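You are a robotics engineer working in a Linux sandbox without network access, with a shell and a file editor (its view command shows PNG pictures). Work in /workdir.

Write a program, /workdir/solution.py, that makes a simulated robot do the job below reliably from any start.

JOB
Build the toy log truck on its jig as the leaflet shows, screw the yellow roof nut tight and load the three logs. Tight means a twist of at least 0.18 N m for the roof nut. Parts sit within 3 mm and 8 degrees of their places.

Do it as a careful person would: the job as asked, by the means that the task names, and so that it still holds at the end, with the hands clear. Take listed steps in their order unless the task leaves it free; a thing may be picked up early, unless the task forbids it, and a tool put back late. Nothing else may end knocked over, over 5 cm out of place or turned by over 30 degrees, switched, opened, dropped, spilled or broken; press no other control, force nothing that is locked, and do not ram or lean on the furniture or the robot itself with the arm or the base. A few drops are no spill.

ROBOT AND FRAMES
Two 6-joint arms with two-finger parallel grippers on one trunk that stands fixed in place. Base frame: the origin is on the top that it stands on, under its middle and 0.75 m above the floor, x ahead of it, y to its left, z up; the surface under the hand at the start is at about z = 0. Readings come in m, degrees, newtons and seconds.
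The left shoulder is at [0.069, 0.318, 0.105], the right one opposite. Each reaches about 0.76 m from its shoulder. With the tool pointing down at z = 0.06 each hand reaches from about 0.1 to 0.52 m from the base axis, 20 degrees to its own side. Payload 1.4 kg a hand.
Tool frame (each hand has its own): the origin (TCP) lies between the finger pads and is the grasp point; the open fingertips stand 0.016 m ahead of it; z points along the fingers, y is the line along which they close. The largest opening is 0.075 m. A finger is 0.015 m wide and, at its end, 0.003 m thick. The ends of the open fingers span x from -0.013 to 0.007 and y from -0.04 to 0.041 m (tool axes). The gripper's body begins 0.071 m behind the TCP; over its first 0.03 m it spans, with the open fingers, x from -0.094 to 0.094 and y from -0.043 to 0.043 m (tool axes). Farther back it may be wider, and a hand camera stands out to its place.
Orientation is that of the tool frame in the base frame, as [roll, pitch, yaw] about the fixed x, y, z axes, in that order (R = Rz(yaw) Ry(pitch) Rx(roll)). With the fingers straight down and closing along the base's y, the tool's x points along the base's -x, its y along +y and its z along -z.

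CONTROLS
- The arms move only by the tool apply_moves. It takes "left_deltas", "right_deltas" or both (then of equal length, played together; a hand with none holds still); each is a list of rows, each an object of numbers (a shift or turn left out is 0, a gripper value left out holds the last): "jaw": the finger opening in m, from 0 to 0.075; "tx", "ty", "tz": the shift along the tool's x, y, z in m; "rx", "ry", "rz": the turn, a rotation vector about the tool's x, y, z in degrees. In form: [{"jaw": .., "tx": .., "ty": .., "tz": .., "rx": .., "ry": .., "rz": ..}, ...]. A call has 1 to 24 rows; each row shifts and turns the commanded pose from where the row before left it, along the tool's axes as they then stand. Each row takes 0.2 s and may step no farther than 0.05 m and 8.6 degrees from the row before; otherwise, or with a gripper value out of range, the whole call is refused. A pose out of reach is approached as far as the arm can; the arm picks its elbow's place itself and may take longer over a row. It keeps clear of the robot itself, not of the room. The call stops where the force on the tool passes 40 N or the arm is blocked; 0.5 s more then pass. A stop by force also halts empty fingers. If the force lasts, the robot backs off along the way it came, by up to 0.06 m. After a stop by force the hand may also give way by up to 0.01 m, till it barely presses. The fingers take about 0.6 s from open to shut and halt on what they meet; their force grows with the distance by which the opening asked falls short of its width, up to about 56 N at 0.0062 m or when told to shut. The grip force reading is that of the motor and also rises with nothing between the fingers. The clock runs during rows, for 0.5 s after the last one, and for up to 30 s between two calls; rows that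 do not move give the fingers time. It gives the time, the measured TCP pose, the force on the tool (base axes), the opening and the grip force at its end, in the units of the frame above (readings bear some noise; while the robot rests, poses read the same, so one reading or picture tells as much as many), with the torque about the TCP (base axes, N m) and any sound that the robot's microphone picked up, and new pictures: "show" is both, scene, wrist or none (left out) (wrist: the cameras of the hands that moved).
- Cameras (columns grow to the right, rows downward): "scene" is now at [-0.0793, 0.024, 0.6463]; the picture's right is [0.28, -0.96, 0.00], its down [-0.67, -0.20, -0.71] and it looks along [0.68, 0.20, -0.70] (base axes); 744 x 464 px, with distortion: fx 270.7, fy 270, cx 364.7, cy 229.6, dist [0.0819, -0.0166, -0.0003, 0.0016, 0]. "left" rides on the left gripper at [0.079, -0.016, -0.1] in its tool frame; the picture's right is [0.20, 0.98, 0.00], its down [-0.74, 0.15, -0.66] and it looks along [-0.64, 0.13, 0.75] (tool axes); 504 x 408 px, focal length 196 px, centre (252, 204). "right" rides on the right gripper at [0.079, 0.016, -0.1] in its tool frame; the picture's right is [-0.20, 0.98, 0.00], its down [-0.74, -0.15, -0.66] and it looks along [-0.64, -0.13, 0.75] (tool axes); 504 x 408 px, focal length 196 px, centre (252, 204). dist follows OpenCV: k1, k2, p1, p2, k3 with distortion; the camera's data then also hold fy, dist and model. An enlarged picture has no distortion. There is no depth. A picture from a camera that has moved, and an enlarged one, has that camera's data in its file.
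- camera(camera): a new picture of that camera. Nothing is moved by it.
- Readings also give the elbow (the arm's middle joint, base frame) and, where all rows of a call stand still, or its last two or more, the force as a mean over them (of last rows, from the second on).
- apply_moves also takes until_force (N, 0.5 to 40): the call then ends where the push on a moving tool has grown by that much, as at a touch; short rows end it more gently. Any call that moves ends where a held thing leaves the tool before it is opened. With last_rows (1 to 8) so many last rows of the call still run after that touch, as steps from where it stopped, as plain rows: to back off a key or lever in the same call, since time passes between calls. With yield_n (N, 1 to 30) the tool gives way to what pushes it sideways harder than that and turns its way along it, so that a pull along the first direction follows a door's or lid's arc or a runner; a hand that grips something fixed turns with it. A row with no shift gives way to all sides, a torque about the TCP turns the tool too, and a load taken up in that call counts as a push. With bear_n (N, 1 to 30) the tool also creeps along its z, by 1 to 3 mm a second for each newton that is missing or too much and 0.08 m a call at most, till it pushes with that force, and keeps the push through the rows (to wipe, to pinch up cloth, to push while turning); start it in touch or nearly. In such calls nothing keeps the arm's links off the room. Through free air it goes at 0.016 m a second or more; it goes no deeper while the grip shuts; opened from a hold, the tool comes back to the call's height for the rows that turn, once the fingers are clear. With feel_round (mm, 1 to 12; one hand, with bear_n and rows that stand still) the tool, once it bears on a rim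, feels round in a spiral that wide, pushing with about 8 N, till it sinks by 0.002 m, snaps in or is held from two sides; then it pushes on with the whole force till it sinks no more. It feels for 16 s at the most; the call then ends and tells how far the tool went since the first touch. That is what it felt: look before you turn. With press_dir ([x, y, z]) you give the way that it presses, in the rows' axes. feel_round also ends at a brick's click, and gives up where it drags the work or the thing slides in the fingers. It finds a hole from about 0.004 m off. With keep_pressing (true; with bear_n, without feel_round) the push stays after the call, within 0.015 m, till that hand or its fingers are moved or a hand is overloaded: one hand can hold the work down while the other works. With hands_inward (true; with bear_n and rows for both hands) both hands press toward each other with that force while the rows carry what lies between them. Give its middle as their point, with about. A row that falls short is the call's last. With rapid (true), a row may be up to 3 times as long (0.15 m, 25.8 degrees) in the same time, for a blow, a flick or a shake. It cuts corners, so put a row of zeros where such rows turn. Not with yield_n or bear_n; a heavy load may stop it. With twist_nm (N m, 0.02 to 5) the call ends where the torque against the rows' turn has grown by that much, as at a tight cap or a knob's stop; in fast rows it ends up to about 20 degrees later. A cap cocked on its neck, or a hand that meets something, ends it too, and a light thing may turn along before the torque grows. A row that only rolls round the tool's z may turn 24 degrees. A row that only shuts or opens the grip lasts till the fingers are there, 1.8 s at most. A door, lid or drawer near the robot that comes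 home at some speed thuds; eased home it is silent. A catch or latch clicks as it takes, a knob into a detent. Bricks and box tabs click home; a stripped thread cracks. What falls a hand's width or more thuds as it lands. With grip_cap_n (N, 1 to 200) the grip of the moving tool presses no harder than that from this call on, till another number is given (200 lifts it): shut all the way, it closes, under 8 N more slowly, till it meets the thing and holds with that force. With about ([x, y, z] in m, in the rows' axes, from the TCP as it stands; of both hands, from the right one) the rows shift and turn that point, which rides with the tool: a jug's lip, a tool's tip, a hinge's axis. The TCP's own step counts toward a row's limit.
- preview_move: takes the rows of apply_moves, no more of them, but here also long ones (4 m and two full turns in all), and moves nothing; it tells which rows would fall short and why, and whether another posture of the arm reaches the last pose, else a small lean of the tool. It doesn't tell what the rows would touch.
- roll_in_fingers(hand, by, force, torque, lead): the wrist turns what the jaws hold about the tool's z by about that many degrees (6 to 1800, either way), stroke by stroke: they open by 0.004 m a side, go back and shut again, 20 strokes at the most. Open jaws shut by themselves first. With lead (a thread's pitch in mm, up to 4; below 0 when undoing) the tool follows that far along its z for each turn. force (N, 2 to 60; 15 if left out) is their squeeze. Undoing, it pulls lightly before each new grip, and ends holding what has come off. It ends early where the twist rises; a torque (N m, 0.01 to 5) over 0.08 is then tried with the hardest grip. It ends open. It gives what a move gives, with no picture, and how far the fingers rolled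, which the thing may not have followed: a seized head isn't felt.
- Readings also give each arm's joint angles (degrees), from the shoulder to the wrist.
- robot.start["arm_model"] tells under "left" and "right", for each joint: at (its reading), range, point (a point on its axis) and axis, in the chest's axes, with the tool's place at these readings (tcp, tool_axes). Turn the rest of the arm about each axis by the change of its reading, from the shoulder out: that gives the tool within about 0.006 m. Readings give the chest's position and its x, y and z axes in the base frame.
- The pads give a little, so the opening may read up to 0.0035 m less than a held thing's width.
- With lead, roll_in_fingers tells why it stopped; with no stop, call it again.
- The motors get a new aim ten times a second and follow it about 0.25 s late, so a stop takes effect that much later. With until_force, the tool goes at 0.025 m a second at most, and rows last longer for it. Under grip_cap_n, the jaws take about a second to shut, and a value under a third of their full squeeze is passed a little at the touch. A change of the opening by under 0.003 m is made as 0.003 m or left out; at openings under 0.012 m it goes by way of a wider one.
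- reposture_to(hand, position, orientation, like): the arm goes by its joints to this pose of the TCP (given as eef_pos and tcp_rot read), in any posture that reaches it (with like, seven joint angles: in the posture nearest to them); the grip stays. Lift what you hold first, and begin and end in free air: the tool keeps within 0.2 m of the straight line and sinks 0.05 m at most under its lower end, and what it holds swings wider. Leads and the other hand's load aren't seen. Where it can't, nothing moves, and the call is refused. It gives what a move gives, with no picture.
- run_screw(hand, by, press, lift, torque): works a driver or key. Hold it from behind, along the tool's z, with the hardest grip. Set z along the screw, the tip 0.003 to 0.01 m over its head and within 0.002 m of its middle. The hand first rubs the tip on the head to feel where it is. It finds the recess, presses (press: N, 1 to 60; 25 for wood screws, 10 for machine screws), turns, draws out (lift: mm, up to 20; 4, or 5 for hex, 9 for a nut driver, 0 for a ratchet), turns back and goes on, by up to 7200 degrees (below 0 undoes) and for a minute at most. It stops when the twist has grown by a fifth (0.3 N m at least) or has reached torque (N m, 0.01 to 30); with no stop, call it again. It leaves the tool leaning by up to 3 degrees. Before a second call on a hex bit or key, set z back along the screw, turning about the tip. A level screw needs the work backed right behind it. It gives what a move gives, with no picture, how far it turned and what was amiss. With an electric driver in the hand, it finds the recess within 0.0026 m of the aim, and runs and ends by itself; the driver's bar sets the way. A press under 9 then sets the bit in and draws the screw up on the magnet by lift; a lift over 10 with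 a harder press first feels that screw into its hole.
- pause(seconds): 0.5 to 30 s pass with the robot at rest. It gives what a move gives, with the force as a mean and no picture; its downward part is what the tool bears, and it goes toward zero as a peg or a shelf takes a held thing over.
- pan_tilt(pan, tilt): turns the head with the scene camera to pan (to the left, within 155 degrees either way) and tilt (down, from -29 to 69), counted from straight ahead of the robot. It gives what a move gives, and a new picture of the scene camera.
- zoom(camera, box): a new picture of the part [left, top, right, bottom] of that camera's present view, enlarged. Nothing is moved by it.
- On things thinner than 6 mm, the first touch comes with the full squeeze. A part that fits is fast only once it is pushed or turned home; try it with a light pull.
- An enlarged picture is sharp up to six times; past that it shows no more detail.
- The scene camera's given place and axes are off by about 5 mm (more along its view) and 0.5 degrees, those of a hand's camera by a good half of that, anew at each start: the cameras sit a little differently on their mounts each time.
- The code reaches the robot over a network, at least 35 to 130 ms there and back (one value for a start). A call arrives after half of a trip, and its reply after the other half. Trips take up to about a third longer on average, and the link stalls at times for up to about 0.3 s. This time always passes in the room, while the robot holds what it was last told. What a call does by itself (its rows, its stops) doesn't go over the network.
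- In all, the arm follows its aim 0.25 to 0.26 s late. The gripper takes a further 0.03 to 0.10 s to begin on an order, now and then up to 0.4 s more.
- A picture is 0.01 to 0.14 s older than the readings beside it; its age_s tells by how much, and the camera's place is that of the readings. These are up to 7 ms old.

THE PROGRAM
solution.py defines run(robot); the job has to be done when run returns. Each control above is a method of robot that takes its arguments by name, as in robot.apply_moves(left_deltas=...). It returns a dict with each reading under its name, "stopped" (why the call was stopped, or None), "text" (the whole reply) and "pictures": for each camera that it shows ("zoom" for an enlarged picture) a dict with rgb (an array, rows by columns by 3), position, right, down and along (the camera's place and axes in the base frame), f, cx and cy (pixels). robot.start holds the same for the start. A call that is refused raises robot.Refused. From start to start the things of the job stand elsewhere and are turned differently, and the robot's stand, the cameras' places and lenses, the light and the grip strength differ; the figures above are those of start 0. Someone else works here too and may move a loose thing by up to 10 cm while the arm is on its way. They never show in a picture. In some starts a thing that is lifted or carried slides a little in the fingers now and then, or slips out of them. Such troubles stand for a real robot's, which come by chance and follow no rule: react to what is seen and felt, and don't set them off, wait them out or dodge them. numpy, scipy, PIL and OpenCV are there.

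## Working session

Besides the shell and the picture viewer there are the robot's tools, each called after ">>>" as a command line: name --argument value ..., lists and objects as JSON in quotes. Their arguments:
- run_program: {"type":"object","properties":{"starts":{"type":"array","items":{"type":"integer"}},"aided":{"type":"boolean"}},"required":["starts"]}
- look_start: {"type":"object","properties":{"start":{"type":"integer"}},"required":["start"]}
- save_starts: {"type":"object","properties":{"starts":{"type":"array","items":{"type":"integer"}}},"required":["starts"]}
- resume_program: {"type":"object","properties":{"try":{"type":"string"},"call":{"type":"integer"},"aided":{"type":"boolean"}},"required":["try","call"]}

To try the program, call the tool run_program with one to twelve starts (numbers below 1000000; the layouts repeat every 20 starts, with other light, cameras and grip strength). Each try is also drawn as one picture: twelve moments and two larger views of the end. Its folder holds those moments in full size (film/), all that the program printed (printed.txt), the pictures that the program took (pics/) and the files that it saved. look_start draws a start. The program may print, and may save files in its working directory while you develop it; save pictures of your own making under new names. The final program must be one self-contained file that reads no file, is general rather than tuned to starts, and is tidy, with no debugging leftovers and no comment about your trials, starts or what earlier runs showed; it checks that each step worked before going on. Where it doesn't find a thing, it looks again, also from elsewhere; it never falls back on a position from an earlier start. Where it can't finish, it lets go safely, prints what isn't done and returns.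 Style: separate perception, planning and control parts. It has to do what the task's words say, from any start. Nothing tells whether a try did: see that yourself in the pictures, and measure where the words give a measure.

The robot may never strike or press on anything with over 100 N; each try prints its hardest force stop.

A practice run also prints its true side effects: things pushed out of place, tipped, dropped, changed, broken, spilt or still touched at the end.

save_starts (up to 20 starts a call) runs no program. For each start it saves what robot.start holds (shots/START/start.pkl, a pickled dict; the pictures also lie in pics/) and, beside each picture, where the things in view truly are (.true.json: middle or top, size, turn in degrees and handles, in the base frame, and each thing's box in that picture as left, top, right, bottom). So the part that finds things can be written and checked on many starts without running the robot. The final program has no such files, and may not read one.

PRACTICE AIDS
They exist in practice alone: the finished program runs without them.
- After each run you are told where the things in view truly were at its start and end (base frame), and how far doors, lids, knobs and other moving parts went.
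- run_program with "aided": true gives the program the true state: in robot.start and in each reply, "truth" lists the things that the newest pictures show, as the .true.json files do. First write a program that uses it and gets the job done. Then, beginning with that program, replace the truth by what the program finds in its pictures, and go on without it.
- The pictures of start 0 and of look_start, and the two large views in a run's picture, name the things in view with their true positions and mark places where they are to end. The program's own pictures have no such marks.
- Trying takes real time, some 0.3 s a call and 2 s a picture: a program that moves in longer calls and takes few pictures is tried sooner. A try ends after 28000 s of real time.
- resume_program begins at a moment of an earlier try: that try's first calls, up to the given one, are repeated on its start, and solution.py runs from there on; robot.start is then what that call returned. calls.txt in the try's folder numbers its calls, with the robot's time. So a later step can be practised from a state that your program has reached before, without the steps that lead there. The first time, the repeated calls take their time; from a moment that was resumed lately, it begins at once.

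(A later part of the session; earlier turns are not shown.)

```bash
cd /workdir && cat src/b_shapes.py src/c_edges.py
```

```text
# ======================================================================================================
# Shapes: convex solids and flat markings, given in millimetres
# ======================================================================================================

# Each paint's range in log brightness, log red over green and log green over blue, with the mat at MAT_COLOUR.
MAT_COLOUR = np.array([100.0, 118.0, 130.0])
PAINTS = {
    "mat": ((4.5, 5.0), (-0.17, -0.13), (-0.11, -0.07)),
    "wood": ((4.2, 6.0), (-0.04, 0.08), (0.01, 0.17)),
    "pine": ((4.2, 5.7), (0.03, 0.13), (0.12, 0.26)),
    "log": ((4.1, 5.4), (0.09, 0.21), (0.19, 0.37)),
    "brown": ((3.4, 4.7), (0.08, 0.24), (0.04, 0.22)),
    "orange": ((3.6, 5.2), (0.22, 0.45), (0.09, 0.34)),
    "red": ((3.5, 5.0), (0.45, 0.95), (0.10, 0.45)),
    "glossy red": ((3.0, 5.2), (0.15, 0.95), (0.05, 0.45)),
    "yellow": ((3.8, 5.5), (0.13, 0.36), (0.50, 1.40)),
    "green": ((3.2, 5.2), (-0.80, -0.25), (0.04, 0.34)),
    "black": ((2.0, 4.3), (-0.07, 0.04), (-0.07, 0.05)),
    "steel": ((3.6, 6.0), (-0.07, 0.08), (-0.07, 0.08)),
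    "white": ((4.9, 6.0), (-0.06, 0.04), (-0.05, 0.08)),
}


@dataclass
class Solid:
    points: np.ndarray
    planes: np.ndarray
    paint: str

    def __post_init__(self):
        self.middle = (self.points.min(0) + self.points.max(0)) / 2
        self.radius = np.linalg.norm(self.points - self.middle, axis=1).max()


class Shape:
    """A rigid model: its solids hide and collide, its edges are what a camera can measure."""

    def __init__(self):
        self.solids = []
        self.points = np.zeros((0, 3))
        self.pairs = np.zeros((0, 2), int)
        self.normals = np.zeros((0, 2, 3))
        self.rounded = np.zeros(0, bool)
        self.paints = np.zeros(0, int)

    def _add_edges(self, points, pairs, normals, rounded, paint):
        self.pairs = np.vstack([self.pairs, np.asarray(pairs, int).reshape(-1, 2) + len(self.points)])
        self.points = np.vstack([self.points, points])
        self.normals = np.vstack([self.normals, np.reshape(normals, (-1, 2, 3))])
        self.rounded = np.r_[self.rounded, rounded].astype(bool)
        self.paints = np.r_[self.paints, np.full(len(pairs), list(PAINTS).index(paint))]

    def solid(self, points, paint, crease=25, edges=True):
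        """Adds a convex solid. Edges flatter than `crease` degrees show only as outlines."""
        points = np.asarray(points, float) * MM
        hull = ConvexHull(points)
        normals = hull.equations[:, :3]
        face = np.repeat(np.arange(len(normals)), 3)
        other = hull.neighbors.ravel()
        pairs = hull.simplices[:, [[1, 2], [0, 2], [0, 1]]].reshape(-1, 2)
        cosine = np.sum(normals[face] * normals[other], 1)
        keep = (other > face) & (cosine < np.cos(DEG)) & edges
        self._add_edges(points, pairs[keep], np.stack([normals[face], normals[other]], 1)[keep],
                        cosine[keep] > np.cos(crease * DEG), paint)
        planes = hull.equations[np.unique(hull.equations.round(5) + 0.0, axis=0, return_index=True)[1]]
        self.solids.append(Solid(points, planes, paint))
        return self

    def marking(self, points, normal, paint):
        """Adds the closed rim of a hole or of a painted patch; `paint` is what surrounds it."""
        index = np.arange(len(points))
        self._add_edges(np.asarray(points, float) * MM, np.c_[index, np.roll(index, 1)],
                        np.tile(normal, (len(points), 2, 1)), np.zeros(len(points)), paint)
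        return self

    def keep_edges(self, keep):
        self.pairs, self.normals = self.pairs[keep], self.normals[keep]
        self.rounded, self.paints = self.rounded[keep], self.paints[keep]

    def include(self, other, pose):
        """Adds all of another shape at a pose."""
        self.pairs = np.vstack([self.pairs, other.pairs + len(self.points)])
        self.points = np.vstack([self.points, transform(pose, other.points)])
        self.normals = np.vstack([self.normals, other.normals @ pose[:3, :3].T])
        self.rounded = np.r_[self.rounded, other.rounded]
        self.paints = np.r_[self.paints, other.paints]
        for solid in other.solids:
            self.solids.append(Solid(transform(pose, solid.points), solid.planes @ inverse(pose), solid.paint))
        return self

    @cached_property
    def middle(self):
        return (self.points.min(0) + self.points.max(0)) / 2

    @cached_property
    def radius(self):
        return np.linalg.norm(self.points - self.middle, axis=1).max()

    @cached_property
    def probes(self):
        """Points some 3 mm apart on all edges and one inside each solid, for testing contact with other shapes."""
        start, end = self.points[self.pairs[:, 0]], self.points[self.pairs[:, 1]]
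        counts = np.ceil(np.linalg.norm(end - start, axis=1) / (3 * MM)).astype(int) + 1
        points = np.vstack([np.linspace(a, b, count) for a, b, count in zip(start, end, counts)])
        outermost = np.argsort(-np.linalg.norm(points - self.middle, axis=1))
        cells = np.round(points[outermost] / (2.5 * MM))
        kept = outermost[np.unique(cells, axis=0, return_index=True)[1]]
        return np.vstack([points[kept], *(solid.middle for solid in self.solids)])

    def hides(self, points, eye):
        """Which points this shape hides from the eye, all in the shape's frame."""
        hidden = np.zeros(len(points), bool)
        rays = eye - points
        lengths = np.sum(rays ** 2, 1)

        def pass_near(body):
            along = np.clip(np.sum((body.middle - points) * rays, 1) / lengths, 0, 1)
            return np.linalg.norm(points + along[:, None] * rays - body.middle, axis=1) < body.radius

        for solid in self.solids if pass_near(self).any() else ():
            near = np.flatnonzero(pass_near(solid) & ~hidden)
            if len(near):
                height = points[near] @ solid.planes[:, :3].T + solid.planes[:, 3] + 0.25 * MM
                rate = rays[near] @ solid.planes[:, :3].T
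                crossing = -height / np.where(np.abs(rate) < 1e-12, 1e-12, rate)
                enter = np.where(rate < -1e-12, crossing, 0).max(1).clip(0)
                leave = np.where(rate >= -1e-12, crossing, 1).min(1).clip(max=1)
                hidden[near] = enter < leave
        return hidden

    def clearance(self, points, limit):
        """A lower bound of the points' least distance from the shape, up to a limit; below zero inside it."""
        for solid in self.solids:
            near = points[np.sum((points - solid.middle) ** 2, 1) < (solid.radius + max(limit, 0)) ** 2]
            if len(near):
                limit = min(limit, (near @ solid.planes[:, :3].T + solid.planes[:, 3]).max(1).min())
        return limit


def gap(shape, pose, bodies, limit=0.02):
    """The room between a shape and the nearest of some (shape, pose), up to a limit; below zero where they overlap."""
    middle = transform(pose, shape.middle)
    for other, other_pose in bodies:
        if np.linalg.norm(transform(other_pose, other.middle) - middle) < shape.radius + other.radius + limit:
            change = inverse(other_pose) @ pose
            limit = other.clearance(transform(change, shape.probes), limit)
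            limit = shape.clearance(transform(inverse(change), other.probes), limit)
    return limit


def rectangle(x, y, z):
    return [(x[0], y[0], z), (x[1], y[0], z), (x[1], y[1], z), (x[0], y[1], z)]


def square(half, z, x=0.0):
    return rectangle((x - half, x + half), (-half, half), z)


def circle(radius, z, x=0.0, y=0.0, corners=32):
    angles = np.arange(corners) * 2 * np.pi / corners
    return [(x + radius * np.cos(a), y + radius * np.sin(a), z) for a in angles]


def block(x, y, z, bevel=0.0):
    """A box whose top edges may be bevelled."""
    points = rectangle(x, y, z[0]) + rectangle(x, y, z[1] - bevel)
    if bevel:
        points += rectangle((x[0] + bevel, x[1] - bevel), (y[0] + bevel, y[1] - bevel), z[1])
    return points


def turned(profile, x=0.0, y=0.0, corners=32):
    """A body of revolution about z, from its (radius, z) profile."""
    return [point for radius, z in profile for point in circle(radius, z, x, y, corners)]


def quarter_turn(points, quarters):
    return np.asarray(points) @ rotation(Z * quarters * np.pi / 2).T


# ======================================================================================================
# Perception: pictures, and fitting shapes to their edges
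# ======================================================================================================

def tones(colours):
    logs = np.log(colours + 10)
    return np.stack([logs.mean(-1), logs[..., 0] - logs[..., 1], logs[..., 1] - logs[..., 2]], -1)


def likeness(shades, ranges):
    """How well tones agree with the ranges of paints, from 0 to 1."""
    excess = np.maximum(np.maximum(ranges[..., 0] - shades, shades - ranges[..., 1]), 0)
    return np.exp(-0.5 * np.sum((excess / np.float32([0.15, 0.04, 0.05])) ** 2, -1))


PAINT_RANGES = np.float32(list(PAINTS.values()))
MAP_BORDER = 50


class View:
    """A picture without distortion, in balanced colours, with its camera's pose."""

    def __init__(self, rgb, focal, centre, pose):
        self.rgb, self.focal, self.centre, self.pose = rgb, focal, centre, pose
        self.size = np.array(rgb.shape[1::-1])
        self.smooth = cv2.GaussianBlur(rgb, (0, 0), 0.7)
        self._paint_maps = {}

    @classmethod
    def of(cls, picture, pose):
        return cls(np.float32(picture["rgb"]), picture["f"], np.array([picture["cx"], picture["cy"]]) - 0.5, pose)

    def balanced(self, mat_colour):
        """The view with the mat at MAT_COLOUR; what is burnt out stays white."""
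        gains = np.float32(MAT_COLOUR / mat_colour)
        burnt = np.clip((self.rgb.min(2, keepdims=True) - 200) / 45, 0, 1)
        return View(self.rgb * (gains + burnt * (gains.max() - gains)), self.focal, self.centre, self.pose)

    def reduced(self, factor):
        if factor < 1.2:
            return self
        rgb = cv2.resize(self.rgb, None, fx=1 / factor, fy=1 / factor, interpolation=cv2.INTER_AREA)
        return View(rgb, self.focal / factor, (self.centre + 0.5) / factor - 0.5, self.pose)

    @cached_property
    def tones(self):
        return tones(self.smooth)

    def paint_map(self, paint):
        if paint not in self._paint_maps:
            self._paint_maps[paint] = np.pad(likeness(self.tones, PAINT_RANGES[paint]), MAP_BORDER)
        return self._paint_maps[paint]

    @cached_property
    def edge_maps(self):
        """How much each pixel lies on an edge, for eight directions of the edge's normal."""
        dx, dy = (cv2.Sobel(self.smooth, cv2.CV_32F, *order) / 4 for order in ((1, 0), (0, 1)))
        level = (np.linalg.norm(self.smooth, axis=2) + 60) ** 2
        xx, yy, xy = (np.einsum("vuc,vuc->vu", a, b) / level for a, b in ((dx, dx), (dy, dy), (dx, dy)))
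        maps = []
        for angle in np.arange(8) * np.pi / 8:
            c, s = np.float32([np.cos(angle), np.sin(angle)])
            energy = np.maximum((c * c - 2 * s * s) * xx + (s * s - 2 * c * c) * yy + 6 * c * s * xy, 0)
            maps.append(np.pad(cv2.GaussianBlur(energy / (energy + np.float32(0.01)), (0, 0), 1.0), MAP_BORDER))
        return np.array(maps)

    def scale(self, point):
        """Pixels to a metre at a point."""
        return self.focal / max(self.project(point)[1], 0.03)

    def pixel_rates(self, points, directions, origin):
        """How the points' pixels move along the directions, for a step of the points about an origin."""
        local = transform(inverse(self.pose), points)
        depth = local[:, 2:]
        rates = np.c_[directions, -np.sum(directions * local[:, :2], 1) / depth[:, 0]] * self.focal / depth
        rates = rates @ self.pose[:3, :3].T
        return np.c_[rates, np.cross(points - origin, rates)]

    def project(self, points):
        """Pixels and depths of points."""
        local = transform(inverse(self.pose), points)
        depth = np.maximum(local[..., 2], 5 * MM)
        return self.centre + self.focal * local[..., :2] / depth[..., None], local[..., 2]

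    def ray(self, pixels):
        flat = (np.asarray(pixels) - self.centre) / self.focal
        return np.concatenate([flat, np.ones_like(flat[..., :1])], -1) @ self.pose[:3, :3].T

    def on_level(self, pixels, height):
        """Where the pixels' rays meet a level plane."""
        rays = self.ray(pixels)
        return self.pose[:3, 3] + rays * ((height - self.pose[2, 3]) / rays[..., 2:])

    def contains(self, pixels, margin=2):
        return np.all((pixels >= margin) & (pixels <= self.size - 1 - margin), -1)

    def silhouette(self, solids, pose):
        """The mask of the pixels that the solids cover."""
        mask = np.zeros(self.size[::-1], np.uint8)
        for solid in solids:
            cv2.fillConvexPoly(mask, cv2.convexHull(np.int32(self.project(transform(pose, solid.points))[0])), 1)
        return mask

    def read(self, pixels):
        flat = np.float32(pixels).reshape(len(pixels), -1, 2)
        values = cv2.remap(self.smooth, flat, None, cv2.INTER_LINEAR, borderMode=cv2.BORDER_REPLICATE)
        return values.reshape(pixels.shape[:-1] + (3,))


@dataclass
class Samples:
    """Points on the visible edges of a shape, in the shape's frame."""
    points: np.ndarray
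    tangents: np.ndarray
    inward: np.ndarray
    outline: np.ndarray
    paints: np.ndarray

    def __len__(self):
        return len(self.points)

    def select(self, keep):
        return Samples(*(value[keep] for value in vars(self).values()))

    def in_picture(self, view, pose):
        """Pixels, and the edges' normals in the picture, which point into the shape at its outline."""
        pixels = view.project(transform(pose, self.points))[0]
        along = unit(view.project(transform(pose, self.points + 0.2 * MM * self.tangents))[0] - pixels)
        inner = view.project(transform(pose, self.points + 0.2 * MM * self.inward))[0] - pixels
        normals = np.c_[-along[:, 1], along[:, 0]]
        return pixels, normals * np.where(np.sum(normals * inner, 1) < 0, -1, 1)[:, None]


def sample_edges(view, shape, pose, screens=(), spacing=4.0, most=200):
    """Evenly spread points on the edges that show; `screens` are other (shape, pose) that may hide them."""
    eye = transform(inverse(pose), view.pose[:3, 3])
    start, end = shape.points[shape.pairs[:, 0]], shape.points[shape.pairs[:, 1]]
    facing = np.einsum("eki,ei->ek", shape.normals, unit(eye - (start + end) / 2))
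    outline = (facing[:, 0] > 0) != (facing[:, 1] > 0)
    shown = outline | (~shape.rounded & (facing.min(1) > 0.1))
    first, first_depth = view.project(transform(pose, start))
    last, last_depth = view.project(transform(pose, end))
    shown &= (np.minimum(first_depth, last_depth) > 10 * MM)
    shown &= np.all(np.maximum(first, last) > 0, 1) & np.all(np.minimum(first, last) < view.size, 1)
    lengths = np.linalg.norm(last - first, axis=1) * shown
    ends = np.cumsum(lengths)
    spacing = max(spacing, ends[-1] / (4 * most))
    places = np.arange(spacing / 2, ends[-1], spacing)
    edge = np.searchsorted(ends, places)
    share = 1 - (ends[edge] - places) / lengths[edge]
    share = share * first_depth[edge] / (share * first_depth[edge] + (1 - share) * last_depth[edge])
    points = start[edge] + share[:, None] * (end - start)[edge]
    samples = Samples(points, unit(end - start)[edge], -shape.normals[edge].sum(1), outline[edge], shape.paints[edge])
    samples = samples.select(view.contains(view.project(transform(pose, points))[0]))
    if len(samples) > 2 * most:
        samples = samples.select(np.linspace(0, len(samples) - 1, 2 * most).astype(int))
    samples = samples.select(~shape.hides(samples.points, eye))
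    for screen, screen_pose in screens:
        change = inverse(screen_pose) @ pose
        samples = samples.select(~screen.hides(transform(change, samples.points), transform(change, eye)))
    return samples


def match_edges(view, samples, pixels, normals, slack):
    """For each sample, the offset along its normal to the likeliest edge, and that edge's quality from 0 to 1."""
    reach = int(np.ceil(2.5 * slack.max())) + 1
    line = pixels[:, None] + np.arange(-reach - 3, reach + 4)[:, None] * normals[:, None]
    along = np.c_[normals[:, 1], -normals[:, 0]][:, None]
    colours = sum(view.read(line + side * along) for side in (-1.5, 0, 1.5)) / 3
    slope = np.linalg.norm(colours[:, 3:-1] - colours[:, 1:-3], axis=2) * view.contains(line[:, 2:-2], 1)
    before, here, after = slope[:, :-2], slope[:, 1:-1], slope[:, 2:]
    peak = (here >= before) & (here > after)
    offsets = np.arange(-reach, reach + 1) + peak * (before - after) / 2 / np.minimum(before - 2 * here + after, -1e-6)
    energy = (here / (np.linalg.norm(colours[:, 3:-3], axis=2) + 60)) ** 2
    painted = likeness(tones(colours), PAINT_RANGES[samples.paints][:, None])
    inside, outside = np.maximum(painted[:, 5:-1], painted[:, 6:]), np.maximum(painted[:, 1:-5], painted[:, :-6])
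    painted = np.where(samples.outline[:, None], inside, np.maximum(inside, outside))
    quality = peak * energy / (energy + 0.002) * (0.1 + 0.9 * painted) * np.exp(-0.5 * (offsets / slack[:, None]) ** 2)
    best = np.arange(len(pixels)), quality.argmax(1)
    return offsets[best], quality[best]


@dataclass
class Fit:
    """A pose with its covariance; support is the share of the `count` edge samples that the picture confirms."""
    pose: np.ndarray
    spread: np.ndarray
    support: float = 0.0
    count: int = 0


def model_error(points, eye, flaw, origin):
    """What no number of samples removes: the covariance of a pose due to small flaws of the model."""
    middle = points.mean(0)
    extent = max(np.sqrt(np.mean(np.sum((points - middle) ** 2, 1))), 3 * MM)
    error = np.diag([flaw ** 2] * 3 + [(flaw / extent) ** 2] * 3)
    error[:3, :3] += np.outer(middle - eye, middle - eye) * (1.5 * flaw / extent) ** 2
    return carry(origin - middle) @ error @ carry(origin - middle).T


def refine(view, shape, prior, start, screens):
    """Draws a shape from `start` onto the picture's edges, weighing them against the prior fit."""
    pose, known, covariance = start, np.linalg.inv(prior.spread), prior.spread
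    for stage, most_slack in enumerate((3.5, 2.5, 1.6, 1.0, 0.5)):
        if stage in (0, 2):
            samples = sample_edges(view, shape, pose, screens)
        if len(samples) < 10:
            return Fit(prior.pose, prior.spread)
        points = transform(pose, samples.points)
        pixels, normals = samples.in_picture(view, pose)
        rates = view.pixel_rates(points, normals, pose[:3, 3])
        doubt = np.sqrt(np.einsum("ni,ij,nj->n", rates, prior.spread, rates))
        scale = view.scale(points.mean(0))
        least, flaw = np.hypot(0.9, 0.2 * MM * scale), np.hypot(0.12 * MM, 0.2 / scale)
        offsets, quality = match_edges(view, samples, pixels, normals, np.hypot(least, np.minimum(doubt, most_slack)))
        weighted = rates.T * quality ** 2 / least ** 2
        discount = np.linalg.inv(np.eye(6) + weighted @ rates @ model_error(points, view.pose[:3, 3], flaw, pose[:3, 3]))
        covariance = np.linalg.inv(known + discount @ weighted @ rates)
        pose = nudged(pose, covariance @ (discount @ weighted @ offsets + known @ difference(prior.pose, pose)))
    return Fit(pose, (covariance + covariance.T) / 2, float(quality.mean()), len(samples))


def slide(view, shape, pose, covariance, reach, screens=()):
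    """Slides the shape's drawing over the picture by up to `reach` pixels: the best (score, pose)."""
    samples = sample_edges(view, shape, pose, screens, most=60)
    if len(samples) < 10:
        return 0.0, pose
    pixels, normals = samples.in_picture(view, pose)
    direction = np.round(np.arctan2(normals[:, 1], normals[:, 0]) * 8 / np.pi).astype(int) % 8
    reach = int(min(reach, MAP_BORDER - 4))
    window = (2 * reach + 1,) * 2
    spots, inner = (np.round(pixels + depth * normals).astype(int) + MAP_BORDER - reach for depth in (0, 2.5))
    votes = sliding_window_view(view.edge_maps, window, (1, 2))[direction, spots[:, 1], spots[:, 0]]
    for paint in np.unique(samples.paints):
        own = (samples.paints == paint) & samples.outline
        votes[own] *= 0.1 + 0.9 * sliding_window_view(view.paint_map(paint), window)[inner[own, 1], inner[own, 0]]
    scores = (votes * np.where(samples.outline, 1, 0.5)[:, None, None]).sum(0) / (len(samples) + 5)
    anchor = samples.points.mean(0)
    goal = view.project(transform(pose, anchor))[0] + np.unravel_index(scores.argmax(), scores.shape)[::-1] - reach
    for _ in range(3):
        point = transform(pose, anchor)
        rates = view.pixel_rates(np.array([point, point]), np.eye(2), pose[:3, 3])
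        miss = np.linalg.solve(rates @ covariance @ rates.T + 0.25 * np.eye(2), goal - view.project(point)[0])
        pose = nudged(pose, covariance @ rates.T @ miss)
    return float(scores.max()), pose


def best_fit(view, shape, prior, starts, screens):
    fits = [refine(view, shape, prior, start, screens) for start in starts]
    return max(fits, key=lambda fit: fit.support * fit.count / (fit.count + 10) - 0.004 * surprise(fit, prior))


def surprise(fit, prior):
    step = difference(fit.pose, prior.pose)
    return step @ np.linalg.solve(prior.spread, step)


def align(view, shape, prior, screens):
    """The shape's pose in a view, searched as widely as the prior's covariance asks."""
    samples = sample_edges(view, shape, prior.pose, screens, most=60)
    if len(samples) < 10:
        return Fit(prior.pose, prior.spread)
    points = transform(prior.pose, samples.points)
    rates = np.array([view.pixel_rates(points, np.tile(way, (len(points), 1)), prior.pose[:3, 3]) for way in np.eye(2)])
    common = rates.mean(1)
    shift, warp = (np.sqrt(np.mean(np.einsum("...i,ij,...j->...", part, prior.spread, part)))
                   for part in (common, rates - common[:, None]))
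    starts = [prior.pose]
    if max(shift, warp) > 2:
        factor = np.clip(max(warp / 3, shift / 12), 1, 4)
        coarse = view.reduced(factor)
        gain = prior.spread @ common.T @ np.linalg.inv(common @ prior.spread @ common.T)
        steps = np.random.default_rng(0).multivariate_normal(np.zeros(6), 1.5 * prior.spread, int(min(warp * 6, 40)))
        guesses = [prior.pose] + [nudged(prior.pose, step - gain @ common @ step) for step in steps]
        found = [slide(coarse, shape, guess, prior.spread, 3 * shift / factor + 2, screens) for guess in guesses]
        starts += [pose for _, pose in sorted(found, key=lambda item: -item[0])[:3]]
        if coarse is not view:
            starts = [refine(coarse, shape, prior, start, screens).pose for start in starts]
    return best_fit(view, shape, prior, starts, screens)
```

```bash
cd /workdir && cat tmp/hook.py tmp/lg.sh tmp/resume.py tmp/show.py tmp/state.py tmp/t_loc.py tmp/edit.py
```

```text
# ---- dev hook -------------------------------------------------------------------------------------
import pickle, time, traceback
np.set_printoptions(precision=2, suppress=True, linewidth=220)
VIEWS = []; MOVES = []; T0 = time.time(); STATE = {}
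OUT = open('log.txt', 'w')
def say(*a): print(f"[{STATE.get('t', 0):6.1f} c{STATE.get('n', 0)}]", *a, file=OUT, flush=True)
def mm(step): return np.r_[step[:3] / MM, step[3:] / DEG].round(1).tolist()
def snap(bench): return dict(things=[(t.kind.name, t.world().copy(), t.parent is bench.hand) for t in bench.things], hand=bench.hand.pose.copy(), opening=bench.opening, joints=bench.hand.joints.copy(), errors=bench.hand.errors.copy(), mount=bench.cameras['left'].pose.copy(), scene=bench.cameras['scene'].pose.copy())
_picture = Eyes.picture
def picture(self, camera, points=None):
    v = _picture(self, camera, points); STATE['bench'] = self.bench
    v.log = dict(i=len(VIEWS), camera=camera, jpg=cv2.imencode('.jpg', v.rgb.clip(0, 255).astype('u1')[:, :, ::-1], [1, 96, cv2.IMWRITE_JPEG_SAMPLING_FACTOR, cv2.IMWRITE_JPEG_SAMPLING_FACTOR_444])[1], focal=v.focal, centre=v.centre, before=snap(self.bench), pose0=v.pose, pose=v.pose, after=snap(self.bench), fits=[], tag=STATE.get('tag', ''), call=STATE.get('n', 0))
    VIEWS.append(v.log); return v
Eyes.picture = picture
_sight = Eyes.sight
def sight(self, view, camera, thing, doubt=None):
    prior = self.belief.expect(thing, self.bench.cameras[camera])
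    f = _sight(self, view, camera, thing, doubt)
    view.log['fits'].append((thing.kind.name, f.support, f.count, difference(f.pose, prior.pose), np.sqrt(np.diag(prior.spread)), np.sqrt(np.diag(f.spread))))
    view.log.update(pose=view.pose, after=snap(self.bench)); return f
Eyes.sight = sight
_study = Eyes.study
def study(self, view, camera, *a, **k):
    fits = _study(self, view, camera, *a, **k)
    say(f"  v{view.log['i']} {camera} f{view.focal:.0f}", '; '.join(f"{n[:5]} {s:.2f}/{c} d{np.linalg.norm(d[:3]) / MM:.1f},{np.linalg.norm(d[3:]) / DEG:.1f}" for n, s, c, d, _, _ in view.log['fits'] if c))
    return fits
Eyes.study = study
_note = Arm._note
def note(self, reply):
    _note(self, reply); STATE['t'] = reply.get('time', 0)
Arm._note = note
_play = Arm._play
def play(self, joint_aims, smooth, **k):
    q0 = self.hand.joints.copy(); a0 = self.kinematics.inverse(self.aim)
    try: _play(self, joint_aims, smooth, **k)
    except Mishap: say('BLOCKED', self.reply['stopped'], self.reply['text'][-300:]); raise
    MOVES.append(dict(q0=q0, a0=a0, aims=np.array(joint_aims), q=self.hand.joints.copy(), force=self.reply['left_force'], moment=self.reply['left_moment'], tag=STATE.get('tag', ''), t=STATE['t']))
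Arm._play = play
class Counting:
    def __init__(s, r): s._r = r; s.start = r.start; s.Refused = r.Refused
    def __getattr__(s, n):
        f = getattr(s._r, n)
        def call(**k):
            STATE['n'] = STATE.get('n', 0) + 1
            r = f(**k)
            if 'truth' in r and r['truth']: STATE['truth'] = r['truth']
            if 'sound' in r.get('text', '').lower() or 'hear' in r.get('text', '').lower(): say('SOUND', [l for l in r['text'].split('\n') if 'sound' in l.lower() or 'hear' in l.lower()])
            return r
        return call
def guarded(main):
    def run(robot):
        try: main(Counting(robot))
        except BaseException: print(traceback.format_exc().replace('^', '').replace('~', '')[-120:]); say(traceback.format_exc())
        finally:
            pickle.dump(dict(log=VIEWS, moves=MOVES), open('log.pkl', 'wb')); print(f'cpu {time.process_time():.0f}s wall {time.time() - T0:.0f}s calls', STATE.get('n'), 'pics', len(VIEWS))
    return run
def report(bench):
    for t in bench.things:
        p = t.world(); say('   ', t.kind.name, (transform(p, t.shape.middle) / MM).round(1), f'yaw {heading(p) / DEG:.1f} z-axis', p[:3, 2])
def wrap(cls, name, before=None, after=None):
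    f = getattr(cls, name)
    def g(self, *a, **k):
        if before: before(self, *a, **k)
        try: r = f(self, *a, **k)
        except Mishap as m:
            if not hasattr(m, 'said'): m.said = 1; say('MISHAP in', name, m); print(f"c{STATE.get('n')}", end=' ')
            raise
        if after: after(self, r, *a, **k)
        return r
    setattr(cls, name, g)
def descr(p): return f"({p[0,3]/MM:.0f},{p[1,3]/MM:.0f},{p[2,3]/MM:.0f}) face {np.arctan2(-p[1,0],-p[0,0])/DEG:.0f} lean {np.arccos(-p[2,2])/DEG:.0f}"
import io, base64, zlib
SHARED = {n: v for n, v in list(globals().items()) if isinstance(v, Kind)}; SHARED.update({n + '.shape': v.shape for n, v in list(SHARED.items())})
def freeze(b):
    ids = {id(v): n for n, v in SHARED.items()}; ids[id(b.arm.robot)] = 'robot'; f = io.BytesIO(); p = pickle.Pickler(f); p.persistent_id = lambda o: ids.get(id(o))
    lenses = {c: dict(l, rgb=np.zeros(l['rgb'].shape, 'u1')) for c, l in b.eyes.lenses.items()}
    p.dump(dict(bench=vars(b.bench) | dict(idle_hand=b.bench.idle_hand[1], limbs=None, kinematics=None, hand=None, belief=None, semblance=None, cameras=None, things=None), kin=vars(b.bench.kinematics), cov=b.belief.covariance,
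                nodes=[(type(n).__name__, {k: (b.belief.nodes.index(v) if k == 'parent' and v is not None else v) for k, v in vars(n).items() if k != 'kinematics'}, n in b.bench.things) for n in b.belief.nodes],
                lenses=lenses, colours=b.eyes.mat_colours, arm={k: v for k, v in vars(b.arm).items() if k in ('aim', 'droop')}, grasp=b.grasp and vars(b.grasp), seated={s.name: b.belief.nodes.index(t) for s, t in b.seated.items()}))
    return zlib.compress(f.getvalue())
def thaw(blob, robot, steps):
    u = pickle.Unpickler(io.BytesIO(zlib.decompress(blob))); u.persistent_load = lambda n: robot if n == 'robot' else SHARED[n]; d = u.load()
    start = pickle.loads(zlib.decompress(base64.b64decode(START0))); real = robot.start; robot.start = start; b = Builder(robot); robot.start = real
    bench = b.bench; vars(bench.kinematics).update(d['kin']); bench.limbs = bench.kinematics.limbs(); bench.mount = d['bench']['mount']; bench.opening = d['bench']['opening']; bench.idle_hand = (bench.idle_hand[0], d['bench']['idle_hand'])
    nodes = b.belief.nodes; old = d['nodes'][3][0] == 'Thing'
    if old: nodes.pop()
    for i, (cls, v, live) in enumerate(d['nodes']):
        if i >= len(nodes): nodes.append(Thing(v['kind'], v['pose']))
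        vars(nodes[i]).update(v)
        if live: bench.things.append(nodes[i])
    for n in nodes: n.parent = None if n.parent is None else nodes[n.parent]
    b.belief.covariance = d['cov']; old and b.belief.add(bench.semblance, spread(0, 0)); b.eyes.lenses = d['lenses']; b.eyes.mat_colours = d['colours']; vars(b.arm).update(d['arm']); b.arm.reply = real; b.grasp = d.get('grasp') and Grasp(**d['grasp'])
    b.seated = {s: nodes[d['seated'][s.name]] for s in steps if s.name in d['seated']}
    return b
def _tag(self, seat): STATE['tag'] = seat.name; open(f"state_{STATE.get('n', 0)}.bin", 'wb').write(freeze(self)); say('=====', seat.name, f'cpu {time.process_time():.0f} wall {time.time() - T0:.0f}')
wrap(Builder, 'install', _tag)
wrap(Builder, 'get_to_know_the_bench', None, lambda s, r: report(s.bench))
wrap(Planner, 'transfer', None, lambda s, r, t, seat, g=None: say('plan', 'HELD' if g else '', descr(t.world() @ r.grasp.tool), '->', descr(r.hand), 'direct' if r.direct else 'STOP', f'w {r.grasp.width / MM:.0f} cost {r.grasp.cost:.1f}'))
wrap(Arm, 'follow', None, lambda s, r, poses, free=True, smooth=True, **k: say('    move' if smooth else '    wiggle', len(poses), descr(s.hand.pose), 'miss', mm(r), 'F', s.reply['left_force'], 'Mz', s.reply['left_moment'][2], '' if free else 'guarded', s.reply['stopped'] or ''))
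wrap(Arm, 'jaw', None, lambda s, r, w: say('    jaw', w, s.bench.opening))
def inhand(s, t): return mm(difference(t.kind.twin(t.pose, inverse(s.grasp.tool)), inverse(s.grasp.tool)))
wrap(Builder, 'take', None, lambda s, r, t, g: say('taken', inhand(s, t)))
wrap(Builder, 'watch_seat', None, lambda s, r, t, seat, h: say('  seat', f'h {h / MM:.1f} lead {s.height_over(t, seat) / MM:.1f}', mm(s.off_seat(t, seat)), 'in hand', inhand(s, t)))
wrap(Builder, 'watch_nut', None, lambda s, r, t: say('  nut', (t.pose[:3, 3] / MM).round(2)))
wrap(Builder, 'pass_gate', lambda s, t, seat, tr, g: say('gate', g))
wrap(Builder, 'sits', None, lambda s, r, t, seat, h=0: say('CHECK', r, seat.name, mm(s.off_seat(t, seat))))
wrap(Builder, 'inspect', lambda s: STATE.update(tag='inspect'), lambda s, r: report(s.bench))
wrap(Builder, 'recover', lambda s, seat, keep_hold: say('RECOVER', keep_hold))
wrap(Bench, 'forget', lambda s, t: say('forget', t.kind.name, (t.middle() / MM).round(0), t.missed))
wrap(Bench, 'add', None, lambda s, t, *a, **k: say('found', t.kind.name, (t.middle() / MM).round(0), t.world()[:3, 2]))
for _n in ('travel', 'find', 'watch_loose', 'watch_held', 'check_hold', 'slide_down', 'put_on_mat', 'screw_down', 'install'): wrap(Builder, _n)
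run = guarded(run)
#!/bin/sh
# lg.sh RUN from to [all] -> compact log between calls
f=$(ls /workdir/runs/$1*/log.txt | head -1)
awk -v a=$2 -v b=$3 'match($0,/c[0-9]+\]/){n=substr($0,RSTART+1,RLENGTH-2)+0} n>=a&&n<=b' $f | { if [ "$4" = all ]; then cat; elif [ "$4" = brief ]; then grep -v -e '  v[0-9]' -e '  move' -e '  wiggle' -e '  jaw'; else grep -v '  v[0-9]'; fi; } | sed -E 's/^\[ *[0-9.]+ //; s/ +/ /g; s/, /,/g; s/-0\.0([],])/0\1/g; s/([^0-9])0\.0([],])/\10\2/g; s/guarded/g/; s/ Mz -?0\.0[0-9]*//' | cut -c1-${W:-150}
# resume.py RUN CALL [extra.py...] -> builds solution.py that goes on from that state
import sys,glob,base64,pickle,zlib,subprocess,numpy as np
f=glob.glob(f'/workdir/runs/{sys.argv[1]}*/state_{sys.argv[2]}.bin')[0]
st=pickle.load(open('/workdir/shots/0/start.pkl','rb'))
for p in st['pictures'].values(): p['rgb']=np.zeros(p['rgb'].shape,'u1')
open('/workdir/tmp/resumed.py','w').write(f"""
START0 = {base64.b64encode(zlib.compress(pickle.dumps(st)))!r}
BLOB = {base64.b64encode(open(f,'rb').read())!r}
def main(robot):
    STATE['n'] = {sys.argv[2]}; steps = leaflet_steps(); b = thaw(base64.b64decode(BLOB), robot, steps); b.get_to_know_the_bench = lambda: None; b.build(steps)
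run = guarded(main)
""")
subprocess.run(['/workdir/build.sh','tmp/hook.py','tmp/resumed.py',*sys.argv[3:]])
# show.py RUN cols scale idx...   (idx: n, nb = before fit, nr = raw)
exec(open('/workdir/tmp/lib.py').read())
KINDS={k.name:k for k in list(globals().values()) if isinstance(k,Kind)}
def load(run): return pickle.load(open(glob.glob(f'/workdir/runs/{run}*/log.pkl')[0],'rb'))
def view_of(e,when='after'): return View(np.float32(cv2.imdecode(e['jpg'],1)[:,:,::-1]),e['focal'],e['centre'],e['pose'] if when=='after' else e['pose0'])
def render(e,mode,scale):
    when='before' if mode=='b' else 'after'; v=view_of(e,when); s=e[when]
    items=[(KINDS[n].shape,p) for n,p,h in s['things']]+[(finger_shape(s['opening']),s['hand'])]
    if e['camera']=='scene' and mode!='r':
        b=Bench(pickle.load(open('/workdir/shots/0/start.pkl','rb'))); b.hand.joints=s['joints']; b.hand.correct(s['errors']); b.opening=s['opening']; items=items[:-1]+b.robot_screens('scene')
    im=draw(v,[] if mode=='r' else items,scale)
    cv2.putText(im,f"{e['i']}{mode} {e['tag']} c{e['call']}",(3,14),0,0.5,(0,255,255),1); return im
if __name__=='__main__' and len(sys.argv)>4:
    L=load(sys.argv[1])['log']; ims=[]
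    for a in sys.argv[4:]:
        mode=a[-1] if a[-1] in 'br' else ''; ims.append(render(L[int(a.rstrip('br'))],mode,float(sys.argv[3])))
    mont(ims,int(sys.argv[2]),'/workdir/tmp/m.png')
# offline: load a frozen state.  b = state('014_start4', call)
exec(open('/workdir/tmp/lib.py').read())
import os
_cwd=os.getcwd(); os.chdir('/workdir/tmp'); exec(open('/workdir/tmp/hook.py').read()); os.chdir(_cwd)
def say(*a): pass
_st=pickle.load(open('/workdir/shots/0/start.pkl','rb')); START0=base64.b64encode(zlib.compress(pickle.dumps(_st)))
class Fake: start=_st
STEPS=leaflet_steps()
def state(run,call): return thaw(open(glob.glob(f'/workdir/runs/{run}*/state_{call}.bin')[0],'rb').read(),Fake(),STEPS)
def seat_named(n): return next(s for s in STEPS if s.name.startswith(n))
exec(open('/workdir/tmp/show.py').read().split("if __name__")[0])
import sys
# replay the first looks of a run offline: scene poses as found, hand from prior
for run in sys.argv[1:]:
    L=load(run)['log']; st=pickle.load(open('/workdir/shots/0/start.pkl','rb'))
    class R: start=st
    b=Bench(st); eyes=Eyes(R,b); first=True
    for e in L[:20]:
        if e['camera']!='left': continue
        s=e['before']
        if first:
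            b.cameras['left'].pose=s['mount']; b.mount=s['mount']; first=False; seen=0
        for n,p,h in s['things'][seen:]:
            if n=='mat': t=b.add(KINDS[n],p,spread((1,1,.1),(.02,.02,.1)))
            else: t=b.add(KINDS[n],p,spread((1,1,.3),(.2,.2,1)))
        seen=len(s['things']); b.opening=s['opening']
        b.belief.move_hand(b.hand,b.kinematics.forward(s['joints']))
        v=view_of(e); v.pose=b.cameras['left'].world(); p0=v.pose; t=time.time()
        al=align; rec=[]
        def align(*a):
            f=al(*a); rec.append(f'{f.support:.2f}/{f.count}'); return f
        ok=eyes.locate_hand(v); align=al; dt=time.time()-t
        fits=eyes.study(v,'left',(),9)
        print(run,e['i'],ok,rec,f'{dt:.1f}s',np.round(np.array(distance(v.pose,p0))/(MM,DEG),1),' '.join(f'{t.kind.name[:4]} {f.support:.2f}' for t,f in fits.items() if f.count))
def sub(path, old, new):
    path='/workdir/src/'+path if '/' not in path else path
    s=open(path).read(); assert s.count(old)==1,(path,old,s.count(old)); open(path,'w').write(s.replace(old,new))
def cut(path, start, end, new):
    path='/workdir/src/'+path if '/' not in path else path
    s=open(path).read(); assert s.count(start)==1,(path,start,s.count(start)); i=s.index(start); j=s.index(end,i+1) if end else len(s); open(path,'w').write(s[:i]+new+s[j:])
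```

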